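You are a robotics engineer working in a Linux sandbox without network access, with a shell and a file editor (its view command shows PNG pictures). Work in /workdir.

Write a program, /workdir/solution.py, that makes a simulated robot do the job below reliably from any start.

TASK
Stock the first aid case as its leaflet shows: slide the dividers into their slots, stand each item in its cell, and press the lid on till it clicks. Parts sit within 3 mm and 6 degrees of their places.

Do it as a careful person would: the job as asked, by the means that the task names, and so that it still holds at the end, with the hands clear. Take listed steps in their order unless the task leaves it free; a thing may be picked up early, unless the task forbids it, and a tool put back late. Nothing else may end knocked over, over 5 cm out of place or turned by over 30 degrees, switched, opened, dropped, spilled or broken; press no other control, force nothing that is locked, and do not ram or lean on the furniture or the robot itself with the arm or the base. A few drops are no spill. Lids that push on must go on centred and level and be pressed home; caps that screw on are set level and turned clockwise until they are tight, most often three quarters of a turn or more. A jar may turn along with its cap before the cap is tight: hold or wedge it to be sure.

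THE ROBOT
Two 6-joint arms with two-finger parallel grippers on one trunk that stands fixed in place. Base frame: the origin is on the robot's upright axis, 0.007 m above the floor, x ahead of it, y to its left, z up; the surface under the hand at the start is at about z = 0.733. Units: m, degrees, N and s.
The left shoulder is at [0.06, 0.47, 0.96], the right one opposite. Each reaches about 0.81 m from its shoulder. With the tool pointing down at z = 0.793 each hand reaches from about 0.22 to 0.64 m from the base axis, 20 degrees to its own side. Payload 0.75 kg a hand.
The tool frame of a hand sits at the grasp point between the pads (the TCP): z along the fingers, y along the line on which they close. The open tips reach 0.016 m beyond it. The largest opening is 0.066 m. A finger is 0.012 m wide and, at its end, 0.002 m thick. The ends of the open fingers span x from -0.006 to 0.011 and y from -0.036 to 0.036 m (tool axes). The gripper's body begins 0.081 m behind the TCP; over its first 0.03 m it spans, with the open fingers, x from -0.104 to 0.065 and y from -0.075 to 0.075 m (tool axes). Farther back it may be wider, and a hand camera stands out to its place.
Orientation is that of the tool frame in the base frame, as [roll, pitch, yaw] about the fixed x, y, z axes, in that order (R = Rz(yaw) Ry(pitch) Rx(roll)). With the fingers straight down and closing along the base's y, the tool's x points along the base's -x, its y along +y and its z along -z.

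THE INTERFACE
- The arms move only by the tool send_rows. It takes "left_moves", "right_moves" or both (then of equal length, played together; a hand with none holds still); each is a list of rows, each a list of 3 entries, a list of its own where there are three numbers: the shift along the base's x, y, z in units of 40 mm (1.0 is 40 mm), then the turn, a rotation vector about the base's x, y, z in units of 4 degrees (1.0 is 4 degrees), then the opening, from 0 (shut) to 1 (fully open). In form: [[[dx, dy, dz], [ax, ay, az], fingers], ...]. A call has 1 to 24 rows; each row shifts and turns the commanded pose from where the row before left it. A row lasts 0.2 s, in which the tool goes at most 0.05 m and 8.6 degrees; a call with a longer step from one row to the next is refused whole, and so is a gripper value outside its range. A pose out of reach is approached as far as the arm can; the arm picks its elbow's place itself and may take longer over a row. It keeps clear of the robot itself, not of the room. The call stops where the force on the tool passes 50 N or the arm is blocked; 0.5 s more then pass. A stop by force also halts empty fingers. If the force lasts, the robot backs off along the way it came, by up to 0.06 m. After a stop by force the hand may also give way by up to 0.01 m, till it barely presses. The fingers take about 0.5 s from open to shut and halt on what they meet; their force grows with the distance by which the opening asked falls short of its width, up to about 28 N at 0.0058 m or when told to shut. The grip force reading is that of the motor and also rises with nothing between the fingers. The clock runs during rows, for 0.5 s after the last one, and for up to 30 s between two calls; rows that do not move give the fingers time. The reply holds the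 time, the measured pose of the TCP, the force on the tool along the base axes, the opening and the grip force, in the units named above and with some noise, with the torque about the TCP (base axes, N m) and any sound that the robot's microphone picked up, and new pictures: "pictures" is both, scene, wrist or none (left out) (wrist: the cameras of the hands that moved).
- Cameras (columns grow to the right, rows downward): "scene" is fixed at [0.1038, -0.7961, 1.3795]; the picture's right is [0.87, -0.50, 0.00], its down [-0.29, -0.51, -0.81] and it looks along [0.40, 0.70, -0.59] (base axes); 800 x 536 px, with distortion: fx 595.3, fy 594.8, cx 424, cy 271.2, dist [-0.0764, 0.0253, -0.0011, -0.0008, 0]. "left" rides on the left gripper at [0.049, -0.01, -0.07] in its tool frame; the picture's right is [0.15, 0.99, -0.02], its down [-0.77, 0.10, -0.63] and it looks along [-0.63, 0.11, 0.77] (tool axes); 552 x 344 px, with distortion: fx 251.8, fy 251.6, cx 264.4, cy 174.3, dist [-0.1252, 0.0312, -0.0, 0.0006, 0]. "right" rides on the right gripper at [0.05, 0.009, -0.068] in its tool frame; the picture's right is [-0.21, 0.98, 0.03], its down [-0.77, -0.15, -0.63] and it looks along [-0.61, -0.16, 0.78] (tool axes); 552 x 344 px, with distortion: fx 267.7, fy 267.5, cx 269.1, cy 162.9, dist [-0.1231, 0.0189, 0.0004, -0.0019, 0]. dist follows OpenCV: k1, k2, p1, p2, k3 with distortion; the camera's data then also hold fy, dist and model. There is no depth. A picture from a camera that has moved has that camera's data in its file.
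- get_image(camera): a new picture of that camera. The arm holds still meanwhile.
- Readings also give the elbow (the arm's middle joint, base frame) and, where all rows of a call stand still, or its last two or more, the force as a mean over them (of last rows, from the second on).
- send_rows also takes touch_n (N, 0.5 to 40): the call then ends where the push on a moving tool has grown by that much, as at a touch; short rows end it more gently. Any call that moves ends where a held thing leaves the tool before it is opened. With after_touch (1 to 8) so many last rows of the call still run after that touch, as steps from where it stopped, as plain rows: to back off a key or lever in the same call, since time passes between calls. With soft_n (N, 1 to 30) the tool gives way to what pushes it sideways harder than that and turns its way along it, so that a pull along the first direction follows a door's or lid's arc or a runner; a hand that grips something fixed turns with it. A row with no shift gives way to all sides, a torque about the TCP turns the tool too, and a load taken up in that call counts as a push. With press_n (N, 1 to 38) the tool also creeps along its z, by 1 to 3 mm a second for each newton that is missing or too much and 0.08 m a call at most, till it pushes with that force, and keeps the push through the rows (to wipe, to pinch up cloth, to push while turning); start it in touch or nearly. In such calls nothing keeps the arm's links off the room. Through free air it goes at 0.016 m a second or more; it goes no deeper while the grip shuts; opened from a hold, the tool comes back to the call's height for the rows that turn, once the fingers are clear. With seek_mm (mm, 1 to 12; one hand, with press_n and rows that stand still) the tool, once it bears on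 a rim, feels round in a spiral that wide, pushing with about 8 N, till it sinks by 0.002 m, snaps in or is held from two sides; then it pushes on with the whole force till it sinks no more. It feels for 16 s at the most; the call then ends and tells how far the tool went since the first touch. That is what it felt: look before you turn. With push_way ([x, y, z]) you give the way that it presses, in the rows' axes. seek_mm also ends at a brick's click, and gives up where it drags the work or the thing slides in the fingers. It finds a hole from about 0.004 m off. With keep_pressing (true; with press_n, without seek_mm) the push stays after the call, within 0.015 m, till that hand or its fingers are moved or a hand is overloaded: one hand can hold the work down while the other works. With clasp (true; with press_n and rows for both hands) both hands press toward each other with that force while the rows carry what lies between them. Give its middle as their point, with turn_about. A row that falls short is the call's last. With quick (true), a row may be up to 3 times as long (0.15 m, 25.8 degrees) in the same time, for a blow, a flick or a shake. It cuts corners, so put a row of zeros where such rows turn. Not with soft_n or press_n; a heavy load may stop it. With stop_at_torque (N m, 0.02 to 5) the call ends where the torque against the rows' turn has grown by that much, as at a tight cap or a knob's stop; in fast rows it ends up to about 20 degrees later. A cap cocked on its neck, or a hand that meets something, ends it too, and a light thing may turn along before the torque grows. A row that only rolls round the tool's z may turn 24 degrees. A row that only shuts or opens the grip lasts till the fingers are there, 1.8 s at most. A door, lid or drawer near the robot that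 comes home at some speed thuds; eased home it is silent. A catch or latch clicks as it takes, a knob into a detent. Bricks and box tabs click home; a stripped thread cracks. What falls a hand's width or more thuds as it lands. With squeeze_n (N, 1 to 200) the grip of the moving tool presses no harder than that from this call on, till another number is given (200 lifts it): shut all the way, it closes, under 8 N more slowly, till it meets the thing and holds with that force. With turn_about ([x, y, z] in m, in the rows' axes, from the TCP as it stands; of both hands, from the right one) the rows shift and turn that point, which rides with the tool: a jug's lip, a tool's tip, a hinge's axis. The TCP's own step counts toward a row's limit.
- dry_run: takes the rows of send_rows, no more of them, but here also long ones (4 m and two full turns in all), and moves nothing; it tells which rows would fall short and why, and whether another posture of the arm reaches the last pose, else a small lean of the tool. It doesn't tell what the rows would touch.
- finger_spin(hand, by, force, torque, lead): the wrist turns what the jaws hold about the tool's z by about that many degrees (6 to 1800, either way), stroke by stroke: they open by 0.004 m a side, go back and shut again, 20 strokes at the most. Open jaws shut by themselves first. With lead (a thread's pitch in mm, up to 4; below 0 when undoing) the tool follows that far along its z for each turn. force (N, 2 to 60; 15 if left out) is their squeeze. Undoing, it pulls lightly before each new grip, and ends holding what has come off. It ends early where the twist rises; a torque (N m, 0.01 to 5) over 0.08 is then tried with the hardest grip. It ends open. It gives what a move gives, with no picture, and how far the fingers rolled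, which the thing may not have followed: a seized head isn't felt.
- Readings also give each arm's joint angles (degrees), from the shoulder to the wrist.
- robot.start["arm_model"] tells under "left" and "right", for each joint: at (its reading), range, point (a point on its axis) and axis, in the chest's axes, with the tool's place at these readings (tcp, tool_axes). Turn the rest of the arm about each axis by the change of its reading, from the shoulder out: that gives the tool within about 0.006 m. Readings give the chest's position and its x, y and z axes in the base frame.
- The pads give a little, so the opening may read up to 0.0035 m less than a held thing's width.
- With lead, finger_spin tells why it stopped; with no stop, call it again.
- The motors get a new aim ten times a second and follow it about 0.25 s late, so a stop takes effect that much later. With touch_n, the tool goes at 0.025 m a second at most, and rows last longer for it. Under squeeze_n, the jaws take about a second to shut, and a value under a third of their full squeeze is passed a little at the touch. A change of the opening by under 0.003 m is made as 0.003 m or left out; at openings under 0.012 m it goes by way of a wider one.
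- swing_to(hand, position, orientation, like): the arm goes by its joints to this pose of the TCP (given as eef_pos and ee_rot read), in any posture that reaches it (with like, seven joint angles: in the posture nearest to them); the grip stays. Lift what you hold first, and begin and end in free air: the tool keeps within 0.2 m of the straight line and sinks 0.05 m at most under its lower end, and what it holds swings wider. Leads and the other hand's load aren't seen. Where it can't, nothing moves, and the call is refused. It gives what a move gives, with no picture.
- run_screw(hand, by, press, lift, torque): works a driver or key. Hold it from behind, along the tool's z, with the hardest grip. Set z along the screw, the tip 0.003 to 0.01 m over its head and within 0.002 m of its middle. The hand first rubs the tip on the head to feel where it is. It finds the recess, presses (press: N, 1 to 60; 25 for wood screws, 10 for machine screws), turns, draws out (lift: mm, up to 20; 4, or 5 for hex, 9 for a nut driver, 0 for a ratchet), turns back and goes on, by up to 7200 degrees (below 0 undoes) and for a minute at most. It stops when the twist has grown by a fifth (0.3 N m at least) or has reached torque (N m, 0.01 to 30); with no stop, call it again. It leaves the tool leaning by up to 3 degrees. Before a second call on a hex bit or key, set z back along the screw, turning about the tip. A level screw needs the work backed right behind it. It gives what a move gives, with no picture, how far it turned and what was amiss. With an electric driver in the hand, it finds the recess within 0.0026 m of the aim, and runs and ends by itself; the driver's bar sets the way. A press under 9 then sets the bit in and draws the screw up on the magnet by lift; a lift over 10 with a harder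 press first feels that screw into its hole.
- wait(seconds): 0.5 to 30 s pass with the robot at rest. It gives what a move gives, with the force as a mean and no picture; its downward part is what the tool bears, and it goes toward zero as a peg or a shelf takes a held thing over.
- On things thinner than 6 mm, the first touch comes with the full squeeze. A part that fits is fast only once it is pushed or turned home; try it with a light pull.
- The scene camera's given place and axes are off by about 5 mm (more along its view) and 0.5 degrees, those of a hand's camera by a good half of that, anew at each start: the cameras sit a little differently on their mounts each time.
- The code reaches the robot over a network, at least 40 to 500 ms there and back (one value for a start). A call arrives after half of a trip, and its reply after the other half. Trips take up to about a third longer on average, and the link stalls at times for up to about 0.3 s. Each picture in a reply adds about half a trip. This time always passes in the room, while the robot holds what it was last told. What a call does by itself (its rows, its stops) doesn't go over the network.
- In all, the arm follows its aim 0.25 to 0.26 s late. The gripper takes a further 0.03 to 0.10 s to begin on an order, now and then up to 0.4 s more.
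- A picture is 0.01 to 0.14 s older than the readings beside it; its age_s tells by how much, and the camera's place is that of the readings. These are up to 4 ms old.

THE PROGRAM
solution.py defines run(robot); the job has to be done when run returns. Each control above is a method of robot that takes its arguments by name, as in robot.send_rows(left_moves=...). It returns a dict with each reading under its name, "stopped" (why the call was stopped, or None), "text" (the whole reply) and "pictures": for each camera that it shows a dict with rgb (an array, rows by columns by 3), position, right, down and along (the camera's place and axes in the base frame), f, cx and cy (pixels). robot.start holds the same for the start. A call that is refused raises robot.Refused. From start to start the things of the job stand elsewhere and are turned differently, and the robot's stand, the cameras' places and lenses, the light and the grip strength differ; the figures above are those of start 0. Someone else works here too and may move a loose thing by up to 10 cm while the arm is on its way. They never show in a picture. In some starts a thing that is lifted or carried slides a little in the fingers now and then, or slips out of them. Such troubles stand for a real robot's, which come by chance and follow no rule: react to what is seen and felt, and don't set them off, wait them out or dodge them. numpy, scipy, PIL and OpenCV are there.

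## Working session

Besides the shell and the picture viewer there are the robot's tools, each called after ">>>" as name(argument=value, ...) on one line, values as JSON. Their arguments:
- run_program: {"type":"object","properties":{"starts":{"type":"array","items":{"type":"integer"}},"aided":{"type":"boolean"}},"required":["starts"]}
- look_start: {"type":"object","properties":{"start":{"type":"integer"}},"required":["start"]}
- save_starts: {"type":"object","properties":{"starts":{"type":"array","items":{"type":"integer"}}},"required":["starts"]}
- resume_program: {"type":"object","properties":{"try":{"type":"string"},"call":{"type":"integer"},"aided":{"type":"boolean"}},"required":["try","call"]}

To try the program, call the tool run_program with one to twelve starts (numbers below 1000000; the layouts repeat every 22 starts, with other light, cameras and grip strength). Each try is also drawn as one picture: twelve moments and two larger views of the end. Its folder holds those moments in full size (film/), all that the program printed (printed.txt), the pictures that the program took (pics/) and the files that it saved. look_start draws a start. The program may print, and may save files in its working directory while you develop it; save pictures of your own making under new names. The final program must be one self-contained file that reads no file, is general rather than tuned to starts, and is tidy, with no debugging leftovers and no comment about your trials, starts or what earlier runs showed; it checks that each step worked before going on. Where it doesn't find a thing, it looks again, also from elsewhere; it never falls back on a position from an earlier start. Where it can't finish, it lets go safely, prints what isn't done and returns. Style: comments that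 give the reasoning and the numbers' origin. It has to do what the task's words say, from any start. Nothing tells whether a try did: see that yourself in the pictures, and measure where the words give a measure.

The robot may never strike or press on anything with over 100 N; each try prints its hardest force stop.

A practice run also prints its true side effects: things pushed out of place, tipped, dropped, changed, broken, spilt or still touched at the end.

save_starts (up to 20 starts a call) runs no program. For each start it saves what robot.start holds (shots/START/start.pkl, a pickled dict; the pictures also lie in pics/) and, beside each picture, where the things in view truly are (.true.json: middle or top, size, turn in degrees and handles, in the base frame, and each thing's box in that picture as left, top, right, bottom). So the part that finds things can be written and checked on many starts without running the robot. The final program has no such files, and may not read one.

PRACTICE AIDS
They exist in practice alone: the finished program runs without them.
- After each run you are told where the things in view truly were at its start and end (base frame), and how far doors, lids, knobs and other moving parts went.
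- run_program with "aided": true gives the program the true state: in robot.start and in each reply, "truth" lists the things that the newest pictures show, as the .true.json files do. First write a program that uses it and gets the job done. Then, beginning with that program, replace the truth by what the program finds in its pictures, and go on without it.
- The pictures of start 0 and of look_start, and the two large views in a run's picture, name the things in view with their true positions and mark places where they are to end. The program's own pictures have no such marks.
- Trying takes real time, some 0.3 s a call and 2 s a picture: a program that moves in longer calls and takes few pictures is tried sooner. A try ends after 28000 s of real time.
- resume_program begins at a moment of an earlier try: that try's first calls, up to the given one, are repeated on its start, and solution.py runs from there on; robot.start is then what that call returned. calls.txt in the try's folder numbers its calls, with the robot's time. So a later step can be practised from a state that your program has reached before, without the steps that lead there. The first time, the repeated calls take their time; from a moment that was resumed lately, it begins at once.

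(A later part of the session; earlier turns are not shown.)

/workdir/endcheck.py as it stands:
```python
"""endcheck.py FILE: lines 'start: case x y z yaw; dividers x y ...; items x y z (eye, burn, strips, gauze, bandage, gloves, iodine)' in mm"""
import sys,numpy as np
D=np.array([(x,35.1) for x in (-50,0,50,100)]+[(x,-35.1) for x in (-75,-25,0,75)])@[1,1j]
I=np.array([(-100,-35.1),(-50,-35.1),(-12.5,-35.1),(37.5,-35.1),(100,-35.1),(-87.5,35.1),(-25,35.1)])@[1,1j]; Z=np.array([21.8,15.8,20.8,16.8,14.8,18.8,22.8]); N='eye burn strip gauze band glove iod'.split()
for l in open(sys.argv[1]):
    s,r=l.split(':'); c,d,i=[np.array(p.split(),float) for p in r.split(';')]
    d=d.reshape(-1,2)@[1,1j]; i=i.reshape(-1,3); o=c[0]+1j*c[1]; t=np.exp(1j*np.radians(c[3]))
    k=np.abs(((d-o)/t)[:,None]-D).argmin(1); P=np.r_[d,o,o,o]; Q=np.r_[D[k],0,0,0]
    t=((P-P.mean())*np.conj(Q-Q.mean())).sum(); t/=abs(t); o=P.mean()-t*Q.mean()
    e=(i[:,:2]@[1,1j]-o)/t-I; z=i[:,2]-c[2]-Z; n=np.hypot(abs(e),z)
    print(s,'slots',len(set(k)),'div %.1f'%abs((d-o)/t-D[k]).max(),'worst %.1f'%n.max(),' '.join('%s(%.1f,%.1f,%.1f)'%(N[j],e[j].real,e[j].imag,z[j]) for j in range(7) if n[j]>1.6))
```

>>> run_program(starts=[242,243,244,245,246,247,248,249,250,251,274,278])

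```text
start 242: the program ran to its end; ended at 1318 s after 527 calls; force stops 0; side effects: none; picture: runs/080_start242/film.png
truly, at the start (base frame, m): first aid case middle [0.492, 0.014, 0.751], turned -85.0 degrees; case divider middle [0.328, -0.207, 0.759], turned -82.0 degrees; case divider middle [0.338, -0.269, 0.759], turned 93.0 degrees; case divider middle [0.34, -0.345, 0.759], turned 95.0 degrees; case divider middle [0.345, -0.409, 0.759], turned -87.0 degrees; case divider middle [0.397, -0.212, 0.759], turned 95.0 degrees; case divider middle [0.409, -0.285, 0.759], turned 99.0 degrees; case divider middle [0.382, -0.326, 0.759], turned 91.0 degrees; case divider middle [0.413, -0.404, 0.759], turned 95.0 degrees; eye wash bottle middle [0.325, 0.208, 0.77], turned -135.0 degrees; burn gel jar middle [0.336, 0.39, 0.764], turned 94.0 degrees; bandage strip box middle [0.482, 0.225, 0.769], turned -83.0 degrees; gauze pad box middle [0.456, 0.418, 0.765], turned -165.0 degrees; elastic bandage middle [0.407, 0.246, 0.764]; exam glove box middle [0.476, 0.319, 0.767], turned 62.0 degrees; iodine bottle middle [0.388, 0.347, 0.771], turned -101.0 degrees
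truly, at the end (base frame, m): first aid case middle [0.415, 0.007, 0.751], turned -37.0 degrees; case divider middle [0.396, 0.065, 0.761], turned -37.0 degrees; case divider middle [0.477, 0.006, 0.761], turned 143.0 degrees; case divider middle [0.455, -0.066, 0.761], turned 143.0 degrees; case divider middle [0.375, -0.005, 0.761], turned -37.0 degrees; case divider middle [0.437, 0.035, 0.761], turned 143.0 degrees; case divider middle [0.517, -0.024, 0.761], turned 143.0 degrees; case divider middle [0.395, -0.021, 0.761], turned 143.0 degrees; case divider middle [0.335, 0.024, 0.761], turned 143.0 degrees; eye wash bottle middle [0.314, 0.039, 0.773], turned -160.0 degrees; burn gel jar middle [0.355, 0.009, 0.767], turned 89.0 degrees; bandage strip box middle [0.383, -0.013, 0.772], turned -36.0 degrees; gauze pad box middle [0.424, -0.044, 0.768], turned -37.0 degrees; elastic bandage middle [0.474, -0.081, 0.766]; exam glove box middle [0.365, 0.088, 0.77], turned -37.0 degrees; iodine bottle middle [0.415, 0.05, 0.774], turned -67.0 degrees
Trying again, as the eye wash bottle is not where it was.
The case is stocked, its lid has clicked home, and the hands are clear.

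start 243: the program ran to its end; ended at 1376 s after 511 calls; force stops 0; side effects: none; picture: runs/080_start243/film.png
truly, at the start (base frame, m): first aid case middle [0.57, 0.122, 0.762], turned -92.0 degrees; case divider middle [0.451, -0.14, 0.77], turned 96.0 degrees; case divider middle [0.449, -0.166, 0.77], turned 86.0 degrees; case divider middle [0.461, -0.231, 0.77], turned 91.0 degrees; case divider middle [0.454, -0.275, 0.77], turned 107.0 degrees; case divider middle [0.497, -0.115, 0.77], turned 76.0 degrees; case divider middle [0.525, -0.19, 0.77], turned 96.0 degrees; case divider middle [0.517, -0.25, 0.77], turned 99.0 degrees; case divider middle [0.509, -0.313, 0.77], turned 77.0 degrees; eye wash bottle middle [0.414, 0.307, 0.782], turned 93.0 degrees; burn gel jar middle [0.464, 0.512, 0.776], turned 8.0 degrees; bandage strip box middle [0.59, 0.335, 0.781], turned 110.0 degrees; gauze pad box middle [0.579, 0.403, 0.777], turned -169.0 degrees; elastic bandage middle [0.48, 0.444, 0.775]; exam glove box middle [0.551, 0.527, 0.779], turned 168.0 degrees; iodine bottle middle [0.483, 0.375, 0.783], turned 132.0 degrees
truly, at the end (base frame, m): first aid case middle [0.464, 0.045, 0.762], turned 4.0 degrees; case divider middle [0.467, 0.01, 0.772], turned -176.0 degrees; case divider middle [0.541, 0.016, 0.772], turned -176.0 degrees; case divider middle [0.412, 0.076, 0.772], turned -176.0 degrees; case divider middle [0.442, 0.008, 0.772], turned -176.0 degrees; case divider middle [0.462, 0.081, 0.772], turned -176.0 degrees; case divider middle [0.562, 0.089, 0.772], turned -176.0 degrees; case divider middle [0.392, 0.004, 0.772], turned -176.0 degrees; case divider middle [0.512, 0.085, 0.772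], turned -176.0 degrees; eye wash bottle middle [0.368, 0.002, 0.784], turned 87.0 degrees; burn gel jar middle [0.418, 0.005, 0.778], turned -30.0 degrees; bandage strip box middle [0.455, 0.009, 0.783], turned -176.0 degrees; gauze pad box middle [0.504, 0.013, 0.779], turned -175.0 degrees; elastic bandage middle [0.566, 0.017, 0.777]; exam glove box middle [0.374, 0.075, 0.781], turned -176.0 degrees; iodine bottle middle [0.437, 0.079, 0.785], turned 136.0 degrees
The case is stocked, its lid has clicked home, and the hands are clear.

start 244: the program ran to its end; ended at 1536 s after 553 calls; force stops 1, the hardest at 50 N; side effects: none; picture: runs/080_start244/film.png
truly, at the start (base frame, m): first aid case middle [0.566, 0.146, 0.768], turned -77.0 degrees; case divider middle [0.454, -0.133, 0.776], turned 89.0 degrees; case divider middle [0.454, -0.171, 0.776], turned 95.0 degrees; case divider middle [0.488, -0.215, 0.776], turned 114.0 degrees; case divider middle [0.516, -0.286, 0.776], turned 108.0 degrees; case divider middle [0.518, -0.094, 0.776], turned -72.0 degrees; case divider middle [0.531, -0.153, 0.776], turned 90.0 degrees; case divider middle [0.553, -0.203, 0.776], turned 112.0 degrees; case divider middle [0.574, -0.303, 0.776], turned 122.0 degrees; eye wash bottle middle [0.41, 0.567, 0.787], turned 116.0 degrees; burn gel jar middle [0.33, 0.521, 0.781], turned 116.0 degrees; bandage strip box middle [0.518, 0.387, 0.786], turned -88.0 degrees; gauze pad box middle [0.475, 0.563, 0.782], turned -104.0 degrees; elastic bandage middle [0.41, 0.472, 0.78]; exam glove box middle [0.509, 0.474, 0.784], turned -51.0 degrees; iodine bottle middle [0.347, 0.458, 0.788], turned 177.0 degrees
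truly, at the end (base frame, m): first aid case middle [0.461, 0.047, 0.768], turned 11.0 degrees; case divider middle [0.405, 0.072, 0.778], turned -169.0 degrees; case divider middle [0.503, 0.091, 0.778], turned -169.0 degrees; case divider middle [0.468, 0.013, 0.778], turned -169.0 degrees; case divider middle [0.541, 0.027, 0.778], turned -169.0 degrees; case divider middle [0.552, 0.1, 0.778], turned 11.0 degrees; case divider middle [0.454, 0.081, 0.778], turned -169.0 degrees; case divider middle [0.394, -0.002, 0.778], turned -169.0 degrees; case divider middle [0.442, 0.008, 0.778], turned -169.0 degrees; eye wash bottle middle [0.37, -0.007, 0.79], turned 111.0 degrees; burn gel jar middle [0.419, 0.004, 0.784], turned 82.0 degrees; bandage strip box middle [0.455, 0.009, 0.789], turned 12.0 degrees; gauze pad box middle [0.504, 0.019, 0.785], turned 11.0 degrees; elastic bandage middle [0.566, 0.033, 0.783]; exam glove box middle [0.367, 0.065, 0.787], turned 11.0 degrees; iodine bottle middle [0.43, 0.077, 0.791], turned -121.0 degrees
The case is stocked, its lid has clicked home, and the hands are clear.

start 245: the program ran to its end; ended at 1270 s after 511 calls; force stops 0; side effects: none; picture: runs/080_start245/film.png
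truly, at the start (base frame, m): first aid case middle [0.529, -0.023, 0.752], turned -96.0 degrees; case divider middle [0.317, -0.186, 0.76], turned -114.0 degrees; case divider middle [0.324, -0.261, 0.76], turned 84.0 degrees; case divider middle [0.288, -0.316, 0.76], turned 72.0 degrees; case divider middle [0.288, -0.412, 0.76], turned 90.0 degrees; case divider middle [0.385, -0.241, 0.76], turned 64.0 degrees; case divider middle [0.362, -0.296, 0.76], turned 86.0 degrees; case divider middle [0.356, -0.323, 0.76], turned 82.0 degrees; case divider middle [0.349, -0.429, 0.76], turned 84.0 degrees; eye wash bottle middle [0.484, 0.331, 0.772], turned 137.0 degrees; burn gel jar middle [0.498, 0.217, 0.766], turned 123.0 degrees; bandage strip box middle [0.452, 0.187, 0.771], turned -98.0 degrees; gauze pad box middle [0.586, 0.348, 0.767], turned -8.0 degrees; elastic bandage middle [0.419, 0.376, 0.765]; exam glove box middle [0.58, 0.273, 0.769], turned -51.0 degrees; iodine bottle middle [0.52, 0.397, 0.773], turned 93.0 degrees
truly, at the end (base frame, m): first aid case middle [0.355, 0.016, 0.752], turned 81.0 degrees; case divider middle [0.321, 0.022, 0.762], turned 81.0 degrees; case divider middle [0.377, -0.063, 0.762], turned -99.0 degrees; case divider middle [0.329, 0.071, 0.762], turned -99.0 degrees; case divider middle [0.337, 0.121, 0.762], turned 81.0 degrees; case divider middle [0.386, -0.014, 0.762], turned -100.0 degrees; case divider middle [0.39, 0.01, 0.762], turned -99.0 degrees; case divider middle [0.402, 0.084, 0.762], turned -99.0 degrees; case divider middle [0.312, -0.027, 0.762], turned -99.0 degrees; eye wash bottle middle [0.372, -0.089, 0.774], turned 127.0 degrees; burn gel jar middle [0.381, -0.04, 0.768], turned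 159.0 degrees; bandage strip box middle [0.387, -0.001, 0.773], turned -99.0 degrees; gauze pad box middle [0.396, 0.048, 0.769], turned -99.0 degrees; elastic bandage middle [0.405, 0.109, 0.767]; exam glove box middle [0.305, -0.064, 0.771], turned -99.0 degrees; iodine bottle middle [0.316, -0.004, 0.775], turned 23.0 degrees
Trying again, as the exam glove box is not where it was.
Trying again, as the cotton ball jar has slipped from the fingers.
The case is stocked, its lid has clicked home, and the hands are clear.

start 246: the program ran to its end; ended at 1236 s after 496 calls; force stops 0; side effects: none; picture: runs/080_start246/film.png
truly, at the start (base frame, m): first aid case middle [0.492, 0.048, 0.764], turned -75.0 degrees; case divider middle [0.397, -0.181, 0.772], turned 87.0 degrees; case divider middle [0.369, -0.236, 0.772], turned -96.0 degrees; case divider middle [0.37, -0.272, 0.772], turned 71.0 degrees; case divider middle [0.363, -0.333, 0.772], turned 96.0 degrees; case divider middle [0.457, -0.173, 0.772], turned 80.0 degrees; case divider middle [0.452, -0.217, 0.772], turned 74.0 degrees; case divider middle [0.426, -0.272, 0.772], turned 68.0 degrees; case divider middle [0.417, -0.386, 0.772], turned 76.0 degrees; eye wash bottle middle [0.466, 0.287, 0.784], turned 102.0 degrees; burn gel jar middle [0.35, 0.239, 0.778], turned 106.0 degrees; bandage strip box middle [0.543, 0.254, 0.783], turned 86.0 degrees; gauze pad box middle [0.54, 0.354, 0.779], turned -75.0 degrees; elastic bandage middle [0.438, 0.432, 0.777]; exam glove box middle [0.519, 0.436, 0.781], turned 155.0 degrees; iodine bottle middle [0.469, 0.366, 0.785], turned 89.0 degrees
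truly, at the end (base frame, m): first aid case middle [0.412, 0.056, 0.764], turned 54.0 degrees; case divider middle [0.354, 0.037, 0.774], turned -126.0 degrees; case divider middle [0.485, 0.095, 0.774], turned 54.0 degrees; case divider middle [0.441, 0.035, 0.774], turned -126.0 degrees; case divider middle [0.426, 0.015, 0.774], turned -126.0 degrees; case divider middle [0.385, 0.077, 0.774], turned -126.0 degrees; case divider middle [0.414, 0.117, 0.774], turned -126.0 degrees; case divider middle [0.444, 0.158, 0.774], turned 54.0 degrees; case divider middle [0.396, -0.025, 0.774], turned -127.0 degrees; eye wash bottle middle [0.382, -0.046, 0.786], turned 4.0 degrees; burn gel jar middle [0.411, -0.005, 0.78], turned -154.0 degrees; bandage strip box middle [0.434, 0.026, 0.785], turned 54.0 degrees; gauze pad box middle [0.463, 0.065, 0.781], turned -127.0 degrees; elastic bandage middle [0.5, 0.116, 0.779]; exam glove box middle [0.331, 0.006, 0.783], turned 54.0 degrees; iodine bottle middle [0.369, 0.057, 0.787], turned -7.0 degrees
The case is stocked, its lid has clicked home, and the hands are clear.

start 247: the program ran to its end; ended at 1308 s after 494 calls; force stops 0; side effects: none; picture: runs/080_start247/film.png
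truly, at the start (base frame, m): first aid case middle [0.589, -0.019, 0.76], turned -103.0 degrees; case divider middle [0.376, -0.16, 0.768], turned 73.0 degrees; case divider middle [0.361, -0.253, 0.768], turned 67.0 degrees; case divider middle [0.327, -0.321, 0.768], turned 62.0 degrees; case divider middle [0.311, -0.34, 0.768], turned 66.0 degrees; case divider middle [0.454, -0.193, 0.768], turned 63.0 degrees; case divider middle [0.408, -0.237, 0.768], turned 87.0 degrees; case divider middle [0.417, -0.303, 0.768], turned 78.0 degrees; case divider middle [0.375, -0.369, 0.768], turned 80.0 degrees; eye wash bottle middle [0.527, 0.411, 0.78], turned 34.0 degrees; burn gel jar middle [0.516, 0.359, 0.774], turned -78.0 degrees; bandage strip box middle [0.57, 0.213, 0.779], turned 81.0 degrees; gauze pad box middle [0.662, 0.381, 0.775], turned 77.0 degrees; elastic bandage middle [0.488, 0.25, 0.773]; exam glove box middle [0.663, 0.299, 0.777], turned -18.0 degrees; iodine bottle middle [0.594, 0.437, 0.781], turned -174.0 degrees
truly, at the end (base frame, m): first aid case middle [0.448, 0.015, 0.76], turned -17.0 degrees; case divider middle [0.458, 0.048, 0.77], turned 163.0 degrees; case divider middle [0.506, 0.034, 0.77], turned 163.0 degrees; case divider middle [0.438, -0.019, 0.77], turned 163.0 degrees; case divider middle [0.51, -0.041, 0.77], turned 163.0 degrees; case divider middle [0.41, 0.063, 0.77], turned 163.0 degrees; case divider middle [0.554, 0.019, 0.77], turned 163.0 degrees; case divider middle [0.366, 0.004, 0.77], turned 163.0 degrees; case divider middle [0.414, -0.012, 0.77], turned 163.0 degrees; eye wash bottle middle [0.341, 0.009, 0.782], turned -69.0 degrees; burn gel jar middle [0.39, -0.004, 0.776], turned -112.0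 degrees; bandage strip box middle [0.425, -0.014, 0.781], turned 164.0 degrees; gauze pad box middle [0.472, -0.03, 0.777], turned -16.0 degrees; elastic bandage middle [0.532, -0.047, 0.775]; exam glove box middle [0.374, 0.074, 0.779], turned -16.0 degrees; iodine bottle middle [0.435, 0.056, 0.783], turned 156.0 degrees
The case is stocked, its lid has clicked home, and the hands are clear.

start 248: the program ran to its end; ended at 1138 s after 469 calls; force stops 0; side effects: none; picture: runs/080_start248/film.png
truly, at the start (base frame, m): first aid case middle [0.481, 0.113, 0.76], turned -85.0 degrees; case divider middle [0.287, -0.081, 0.768], turned 71.0 degrees; case divider middle [0.282, -0.163, 0.768], turned 89.0 degrees; case divider middle [0.281, -0.243, 0.768], turned 98.0 degrees; case divider middle [0.28, -0.291, 0.768], turned 89.0 degrees; case divider middle [0.343, -0.122, 0.768], turned 88.0 degrees; case divider middle [0.328, -0.149, 0.768], turned 83.0 degrees; case divider middle [0.354, -0.242, 0.768], turned 91.0 degrees; case divider middle [0.345, -0.279, 0.768], turned 98.0 degrees; eye wash bottle middle [0.311, 0.333, 0.78], turned 130.0 degrees; burn gel jar middle [0.401, 0.532, 0.774], turned 97.0 degrees; bandage strip box middle [0.416, 0.316, 0.779], turned 78.0 degrees; gauze pad box middle [0.478, 0.524, 0.775], turned -95.0 degrees; elastic bandage middle [0.328, 0.416, 0.774]; exam glove box middle [0.478, 0.402, 0.777], turned -177.0 degrees; iodine bottle middle [0.337, 0.529, 0.781], turned -128.0 degrees
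truly, at the end (base frame, m): first aid case middle [0.36, 0.047, 0.76], turned -7.0 degrees; case divider middle [0.314, 0.088, 0.77], turned -7.0 degrees; case divider middle [0.355, 0.012, 0.77], turned 173.0 degrees; case divider middle [0.463, 0.07, 0.77], turned -7.0 degrees; case divider middle [0.414, 0.077, 0.77], turned -7.0 degrees; case divider middle [0.331, 0.016, 0.77], turned 173.0 degrees; case divider middle [0.43, 0.004, 0.77], turned 174.0 degrees; case divider middle [0.364, 0.082, 0.77], turned 173.0 degrees; case divider middle [0.281, 0.022, 0.77], turned 173.0 degrees; eye wash bottle middle [0.256, 0.024, 0.782], turned 122.0 degrees; burn gel jar middle [0.307, 0.018, 0.776], turned 73.0 degrees; bandage strip box middle [0.342, 0.013, 0.781], turned 174.0 degrees; gauze pad box middle [0.392, 0.008, 0.777], turned 173.0 degrees; elastic bandage middle [0.454, 0.0, 0.775]; exam glove box middle [0.276, 0.094, 0.779], turned 173.0 degrees; iodine bottle middle [0.34, 0.086, 0.783], turned -163.0 degrees
The case is stocked, its lid has clicked home, and the hands are clear.

start 249: the program ran to its end; ended at 1215 s after 483 calls; force stops 0; side effects: none; picture: runs/080_start249/film.png
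truly, at the start (base frame, m): first aid case middle [0.486, 0.11, 0.757], turned -78.0 degrees; case divider middle [0.34, -0.137, 0.765], turned 98.0 degrees; case divider middle [0.349, -0.2, 0.765], turned 98.0 degrees; case divider middle [0.366, -0.248, 0.765], turned 110.0 degrees; case divider middle [0.363, -0.35, 0.765], turned 80.0 degrees; case divider middle [0.412, -0.116, 0.765], turned 92.0 degrees; case divider middle [0.419, -0.173, 0.765], turned -90.0 degrees; case divider middle [0.422, -0.263, 0.765], turned 96.0 degrees; case divider middle [0.442, -0.302, 0.765], turned -87.0 degrees; eye wash bottle middle [0.294, 0.307, 0.777], turned 8.0 degrees; burn gel jar middle [0.276, 0.503, 0.771], turned 50.0 degrees; bandage strip box middle [0.48, 0.311, 0.776], turned 105.0 degrees; gauze pad box middle [0.461, 0.381, 0.772], turned -157.0 degrees; elastic bandage middle [0.303, 0.398, 0.77]; exam glove box middle [0.45, 0.499, 0.774], turned 61.0 degrees; iodine bottle middle [0.357, 0.515, 0.778], turned -106.0 degrees
truly, at the end (base frame, m): first aid case middle [0.369, 0.03, 0.757], turned 4.0 degrees; case divider middle [0.316, 0.061, 0.767], turned -175.0 degrees; case divider middle [0.466, 0.073, 0.767], turned -175.0 degrees; case divider middle [0.446, 0.001, 0.767], turned -176.0 degrees; case divider middle [0.297, -0.011, 0.767], turned -176.0 degrees; case divider middle [0.366, 0.065, 0.767], turned -175.0 degrees; case divider middle [0.416, 0.069, 0.767], turned 5.0 degrees; case divider middle [0.372, -0.005, 0.767], turned -176.0 degrees; case divider middle [0.347, -0.007, 0.767], turned 4.0 degrees; eye wash bottle middle [0.272, -0.012, 0.779], turned 12.0 degrees; burn gel jar middle [0.322, -0.009, 0.773], turned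 -126.0 degrees; bandage strip box middle [0.358, -0.006, 0.778], turned -176.0 degrees; gauze pad box middle [0.409, -0.002, 0.774], turned -176.0 degrees; elastic bandage middle [0.47, 0.003, 0.772]; exam glove box middle [0.279, 0.058, 0.776], turned 5.0 degrees; iodine bottle middle [0.342, 0.062, 0.78], turned -132.0 degrees
The case is stocked, its lid has clicked home, and the hands are clear.

start 250: the program ran to its end; ended at 1326 s after 533 calls; force stops 0; side effects: none; picture: runs/080_start250/film.png
truly, at the start (base frame, m): first aid case middle [0.535, -0.004, 0.76], turned -99.0 degrees; case divider middle [0.342, -0.148, 0.767], turned 73.0 degrees; case divider middle [0.31, -0.232, 0.767], turned 87.0 degrees; case divider middle [0.297, -0.268, 0.767], turned 71.0 degrees; case divider middle [0.279, -0.34, 0.767], turned 73.0 degrees; case divider middle [0.401, -0.178, 0.767], turned 73.0 degrees; case divider middle [0.377, -0.211, 0.767], turned 91.0 degrees; case divider middle [0.376, -0.291, 0.767], turned 78.0 degrees; case divider middle [0.345, -0.37, 0.767], turned 71.0 degrees; eye wash bottle middle [0.495, 0.322, 0.779], turned -68.0 degrees; burn gel jar middle [0.572, 0.334, 0.773], turned -15.0 degrees; bandage strip box middle [0.522, 0.228, 0.778], turned 82.0 degrees; gauze pad box middle [0.638, 0.297, 0.774], turned 174.0 degrees; elastic bandage middle [0.505, 0.412, 0.773]; exam glove box middle [0.649, 0.386, 0.776], turned 89.0 degrees; iodine bottle middle [0.556, 0.275, 0.78], turned -50.0 degrees
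truly, at the end (base frame, m): first aid case middle [0.405, 0.044, 0.76], turned 54.0 degrees; case divider middle [0.348, 0.023, 0.769], turned -126.0 degrees; case divider middle [0.419, 0.003, 0.769], turned -126.0 degrees; case divider middle [0.433, 0.023, 0.769], turned -126.0 degrees; case divider middle [0.477, 0.084, 0.769], turned -126.0 degrees; case divider middle [0.406, 0.104, 0.769], turned -126.0 degrees; case divider middle [0.435, 0.145, 0.769], turned -126.0 degrees; case divider middle [0.377, 0.064, 0.769], turned -126.0 degrees; case divider middle [0.389, -0.037, 0.769], turned -126.0 degrees; eye wash bottle middle [0.375, -0.058, 0.781], turned -163.0 degrees; burn gel jar middle [0.404, -0.017, 0.775], turned -79.0 degrees; bandage strip box middle [0.427, 0.014, 0.78], turned 53.0 degrees; gauze pad box middle [0.456, 0.053, 0.776], turned 54.0 degrees; elastic bandage middle [0.491, 0.105, 0.774]; exam glove box middle [0.325, -0.007, 0.778], turned 54.0 degrees; iodine bottle middle [0.362, 0.043, 0.782], turned 170.0 degrees
Trying again, as the burn gel jar has slipped from the fingers.
The case is stocked, its lid has clicked home, and the hands are clear.

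start 251: the program ran to its end; ended at 1285 s after 475 calls; force stops 0; side effects: none; picture: runs/080_start251/film.png
truly, at the start (base frame, m): first aid case middle [0.557, -0.07, 0.765], turned -104.0 degrees; case divider middle [0.405, -0.236, 0.772], turned 75.0 degrees; case divider middle [0.348, -0.321, 0.772], turned 70.0 degrees; case divider middle [0.341, -0.349, 0.772], turned 68.0 degrees; case divider middle [0.303, -0.414, 0.772], turned 61.0 degrees; case divider middle [0.456, -0.293, 0.772], turned 72.0 degrees; case divider middle [0.402, -0.336, 0.772], turned 44.0 degrees; case divider middle [0.404, -0.379, 0.772], turned 59.0 degrees; case divider middle [0.38, -0.429, 0.772], turned 43.0 degrees; eye wash bottle middle [0.458, 0.302, 0.784], turned 55.0 degrees; burn gel jar middle [0.445, 0.247, 0.778], turned -148.0 degrees; bandage strip box middle [0.505, 0.123, 0.783], turned 70.0 degrees; gauze pad box middle [0.606, 0.223, 0.779], turned 157.0 degrees; elastic bandage middle [0.405, 0.17, 0.777]; exam glove box middle [0.599, 0.307, 0.781], turned 82.0 degrees; iodine bottle middle [0.485, 0.172, 0.785], turned -43.0 degrees
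truly, at the end (base frame, m): first aid case middle [0.432, 0.026, 0.765], turned -9.0 degrees; case divider middle [0.438, 0.06, 0.775], turned 171.0 degrees; case divider middle [0.427, -0.009, 0.775], turned 171.0 degrees; case divider middle [0.402, -0.004, 0.774], turned 171.0 degrees; case divider middle [0.389, 0.069, 0.775], turned 171.0 degrees; case divider middle [0.537, 0.044, 0.774], turned 171.0 degrees; case divider middle [0.353, 0.004, 0.775], turned 171.0 degrees; case divider middle [0.487, 0.052, 0.775], turned 171.0 degrees; eye wash bottle middle [0.327, 0.009, 0.787], turned 119.0 degrees; burn gel jar middle [0.377, -0.001, 0.78], turned -162.0 degrees; bandage strip box middle [0.413, -0.007, 0.785], turned 171.0 degrees; gauze pad box middle [0.464, -0.014, 0.781], turned 171.0 degrees; elastic bandage middle [0.526, -0.022, 0.78]; exam glove box middle [0.351, 0.074, 0.783], turned 171.0 degrees; iodine bottle middle [0.412, 0.065, 0.787], turned -11.0 degrees; cotton ball jar middle [0.462, 0.057, 0.78], turned -1.0 degrees
The case is stocked, its lid has clicked home, and the hands are clear.

start 274: the program ran to its end; ended at 1469 s after 508 calls; force stops 0; side effects: none; picture: runs/080_start274/film.png
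truly, at the start (base frame, m): first aid case middle [0.452, -0.003, 0.753], turned -101.0 degrees; case divider middle [0.285, -0.203, 0.76], turned 90.0 degrees; case divider middle [0.277, -0.279, 0.76], turned 84.0 degrees; case divider middle [0.274, -0.325, 0.76], turned 66.0 degrees; case divider middle [0.281, -0.389, 0.76], turned 99.0 degrees; case divider middle [0.354, -0.2, 0.76], turned 79.0 degrees; case divider middle [0.339, -0.268, 0.76], turned 91.0 degrees; case divider middle [0.342, -0.327, 0.76], turned 71.0 degrees; case divider middle [0.33, -0.414, 0.76], turned 84.0 degrees; eye wash bottle middle [0.408, 0.336, 0.772], turned 128.0 degrees; burn gel jar middle [0.317, 0.434, 0.766], turned 68.0 degrees; bandage strip box middle [0.397, 0.229, 0.771], turned 74.0 degrees; gauze pad box middle [0.491, 0.417, 0.767], turned -32.0 degrees; elastic bandage middle [0.331, 0.233, 0.765]; exam glove box middle [0.584, 0.322, 0.765], turned 78.0 degrees; iodine bottle middle [0.322, 0.358, 0.773], turned -131.0 degrees
truly, at the end (base frame, m): first aid case middle [0.382, -0.01, 0.753], turned -38.0 degrees; case divider middle [0.403, 0.018, 0.762], turned 142.0 degrees; case divider middle [0.36, -0.037, 0.762], turned 142.0 degrees; case divider middle [0.419, -0.084, 0.762], turned 142.0 degrees; case divider middle [0.341, -0.022, 0.762], turned 142.0 degrees; case divider middle [0.364, 0.048, 0.762], turned 142.0 degrees; case divider middle [0.443, -0.013, 0.762], turned 142.0 degrees; case divider middle [0.482, -0.044, 0.762], turned 142.0 degrees; case divider middle [0.301, 0.009, 0.762], turned 142.0 degrees; eye wash bottle middle [0.281, 0.022, 0.774], turned 91.0 degrees; burn gel jar middle [0.321, -0.009, 0.768], turned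 19.0 degrees; bandage strip box middle [0.349, -0.03, 0.773], turned 143.0 degrees; gauze pad box middle [0.389, -0.061, 0.769], turned -38.0 degrees; elastic bandage middle [0.438, -0.1, 0.767]; exam glove box middle [0.333, 0.071, 0.771], turned 142.0 degrees; iodine bottle middle [0.384, 0.031, 0.775], turned -124.0 degrees
Trying again, as the gauze pad box has shifted in its cell.
The case is stocked, its lid has clicked home, and the hands are clear.

start 278: the program ran to its end; ended at 1332 s after 520 calls; force stops 0; side effects: none; picture: runs/080_start278/film.png
truly, at the start (base frame, m): first aid case middle [0.557, 0.079, 0.761], turned -120.0 degrees; case divider middle [0.329, -0.103, 0.768], turned 67.0 degrees; case divider middle [0.306, -0.174, 0.768], turned 76.0 degrees; case divider middle [0.291, -0.227, 0.768], turned 81.0 degrees; case divider middle [0.269, -0.307, 0.768], turned 70.0 degrees; case divider middle [0.38, -0.142, 0.768], turned 63.0 degrees; case divider middle [0.37, -0.163, 0.768], turned 55.0 degrees; case divider middle [0.372, -0.228, 0.768], turned 80.0 degrees; case divider middle [0.346, -0.325, 0.768], turned 73.0 degrees; eye wash bottle middle [0.539, 0.432, 0.78], turned 51.0 degrees; burn gel jar middle [0.525, 0.358, 0.774], turned 124.0 degrees; bandage strip box middle [0.521, 0.304, 0.779], turned -92.0 degrees; gauze pad box middle [0.607, 0.371, 0.775], turned 169.0 degrees; elastic bandage middle [0.445, 0.315, 0.773]; exam glove box middle [0.626, 0.457, 0.777], turned -135.0 degrees; iodine bottle middle [0.458, 0.47, 0.781], turned -27.0 degrees
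truly, at the end (base frame, m): first aid case middle [0.384, 0.027, 0.761], turned -6.0 degrees; case divider middle [0.338, 0.067, 0.77], turned 174.0 degrees; case divider middle [0.438, 0.056, 0.77], turned 174.0 degrees; case divider middle [0.306, -0.001, 0.77], turned 174.0 degrees; case divider middle [0.355, -0.006, 0.77], turned 174.0 degrees; case divider middle [0.38, -0.008, 0.77], turned 174.0 degrees; case divider middle [0.456, -0.017, 0.77], turned 174.0 degrees; case divider middle [0.388, 0.062, 0.77], turned 174.0 degrees; case divider middle [0.487, 0.05, 0.77], turned 174.0 degrees; eye wash bottle middle [0.281, 0.001, 0.782], turned 88.0 degrees; burn gel jar middle [0.332, -0.004, 0.776], turned 131.0 degrees; bandage strip box middle [0.367, -0.007, 0.781], turned -6.0 degrees; gauze pad box middle [0.416, -0.012, 0.777], turned 173.0 degrees; elastic bandage middle [0.481, -0.019, 0.775]; exam glove box middle [0.301, 0.072, 0.779], turned 174.0 degrees; iodine bottle middle [0.363, 0.064, 0.783], turned -51.0 degrees
The case is stocked, its lid has clicked home, and the hands are clear.
```

```bash
cd /workdir && cat > e080.txt <<'EOF'
242: 415 7 751 -37; 396 65 477 6 455 -66 375 -5 437 35 517 -24 395 -21 335 24; 314 39 773 355 9 767 383 -13 772 424 -44 768 474 -81 766 365 88 770 415 50 774
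243: 464 45 762 4; 467 10 541 16 412 76 442 8 462 81 562 89 392 4 512 85; 368 2 784 418 5 778 455 9 783 504 13 779 566 17 777 374 75 781 437 79 785
244: 461 47 768 11; 405 72 503 91 468 13 541 27 552 100 454 81 394 -2 442 8; 370 -7 790 419 4 784 455 9 789 504 19 785 566 33 783 367 65 787 430 77 791
245: 355 16 752 81; 321 22 377 -63 329 71 337 121 386 -14 390 10 402 84 312 -27; 372 -89 774 381 -40 768 387 -1 773 396 48 769 405 109 767 305 -64 771 316 -4 775
246: 412 56 764 54; 354 37 485 95 441 35 426 15 385 77 414 117 444 158 396 -25; 382 -46 786 411 -5 780 434 26 785 463 65 781 500 116 779 331 6 783 369 57 787
247: 448 15 760 -17; 458 48 506 34 438 -19 510 -41 410 63 554 19 366 4 414 -12; 341 9 782 390 -4 776 425 -14 781 472 -30 777 532 -47 775 374 74 779 435 56 783
248: 360 47 760 -7; 314 88 355 12 463 70 414 77 331 16 430 4 364 82 281 22; 256 24 782 307 18 776 342 13 781 392 8 777 454 0 775 276 94 779 340 86 783
249: 369 30 757 4; 316 61 466 73 446 1 297 -11 366 65 416 69 372 -5 347 -7; 272 -12 779 322 -9 773 358 -6 778 409 -2 774 470 3 772 279 58 776 342 62 780
250: 405 44 760 54; 348 23 419 3 433 23 477 84 406 104 435 145 377 64 389 -37; 375 -58 781 404 -17 775 427 14 780 456 53 776 491 105 774 325 -7 778 362 43 782
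251: 432 26 765 -9; 438 60 427 -9 402 -4 389 69 537 44 353 4 487 52; 327 9 787 377 -1 780 413 -7 785 464 -14 781 526 -22 780 351 74 783 412 65 787
274: 382 -10 753 -38; 403 18 360 -37 419 -84 341 -22 364 48 443 -13 482 -44 301 9; 281 22 774 321 -9 768 349 -30 773 389 -61 769 438 -100 767 333 71 771 384 31 775
278: 384 27 761 -6; 338 67 438 56 306 -1 355 -6 380 -8 456 -17 388 62 487 50; 281 1 782 332 -4 776 367 -7 781 416 -12 777 481 -19 775 301 72 779 363 64 783
EOF
python3 endcheck.py e080.txt; ls runs/080_start244/film; cat runs/080_start244/printed.txt | head; grep -v send_rows runs/080_start244/calls.txt | head; ls runs/080_start244/pics/*.png | sed 's#.*/##;s/.png//;s/_left/L/;s/_right/R/' | tr '\n' ' '
```

```text
242 slots 8 div 1.1 worst 1.7 strip(-1.6,-0.6,0.2)
243 slots 8 div 1.1 worst 1.7 glove(-0.1,1.7,0.2)
244 slots 8 div 0.9 worst 1.5 
245 slots 8 div 0.7 worst 1.4 
246 slots 8 div 0.8 worst 1.4 
247 slots 8 div 0.8 worst 1.9 eye(-0.7,-1.7,0.2) gauze(-1.5,-0.7,0.2) band(-1.6,0.5,0.2)
248 slots 8 div 0.9 worst 1.7 glove(-1.3,1.2,0.2)
249 slots 8 div 0.5 worst 1.4 
250 slots 8 div 1.0 worst 1.6 
251 slots 7 div 0.6 worst 3.4 band(0.4,3.4,0.2) glove(-0.7,-1.2,-0.8) iod(-1.5,0.0,-0.8)
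274 slots 8 div 0.6 worst 2.5 eye(1.0,-2.1,-0.8) burn(1.6,-1.8,-0.8) glove(-0.8,-1.6,-0.8) iod(1.5,-1.6,-0.8)
278 slots 8 div 1.2 worst 1.9 eye(0.2,-1.5,-0.8) burn(1.5,-0.9,-0.8) gauze(-1.6,0.2,-0.8)
00_0s.png
01_64s.png
02_103s.png
03_201s.png
04_281s.png
05_391s.png
06_488s.png
07_673s.png
08_920s.png
09_1138s.png
10_1331s.png
11_1536s.png
The case is stocked, its lid has clicked home, and the hands are clear.
000L 000R 000_scene 004L 005L 007L 008L 010L 011L 014R 016R 017R 019R 020R 024R 025R 027R 029R 030R 032R 034R 035R 039L 040L 042L 043L 046L 047L 048L 050L 056L 057L 058L 060L 061L 066L 070R 072R 089R 090R 101R 102R 103R 106R 118R 119R 128R 129R 130R 133R 147R 148R 157R 158R 159R 162R 171R 172R 183R 184R 186R 188R 201R 202R 210R 212R 213R 215R 226R 227R 235R 236R 238R 240R 249R 250R 259R 260R 261R 263R 277R 278R 288R 289R 292L 297L 299L 300L 301L 302L 303L 304L 308L 310L 313L 320L 321L 328L 333L 334L 335L 337L 342L 343L 347L 352L 353L 354L 356L 361L 362L 367L 371L 372L 373L 375L 380L 381L 385L 390L 391L 392L 394L 399L 400L 404L 409L 410L 411L 413L 419L 420L 424L 430L 432L 433L 434L 436L 447L 448L 449L 451L 457L 458L 463L 467L 468L 469L 471L 476L 477L 483L 487L 488L 489L 492R 494R 507R 508R 511L 513L 519L 520L 525L 529L 530L 532L 533L 535L 543L 544L 546L 548L 555L 556L 561L 566L 567L 568L 569L 570L 573R 575R 591R 592R 
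```

```bash
cd /workdir && ls runs/080_start251/pics/*.png | sed 's#.*/##;s/.png//;s/_left/L/;s/_right/R/' | tr '\n' ' ' | cut -c380-
```

```text
 234R 242R 243R 245R 247R 256R 257R 266R 267R 270L 276L 277L 278L 279L 280L 281L 285L 286L 289L 295L 296L 300L 307L 308L 309L 311L 317L 318L 322L 327L 328L 329L 331L 337L 338L 343L 349L 350L 352L 354L 359L 361L 366L 370L 371L 372L 374L 379L 381L 385L 389L 390L 391L 393L 399L 400L 406L 412L 413L 414L 416L 421L 422L 427L 432L 433L 434L 435L 437L 442L 443L 448L 452L 453L 454L 456L 462L 463L 467L 471L 473L 474L 476L 481L 482L 487L 493L 494L 495L 496L 498L 500R 502R 507R 508R 
```

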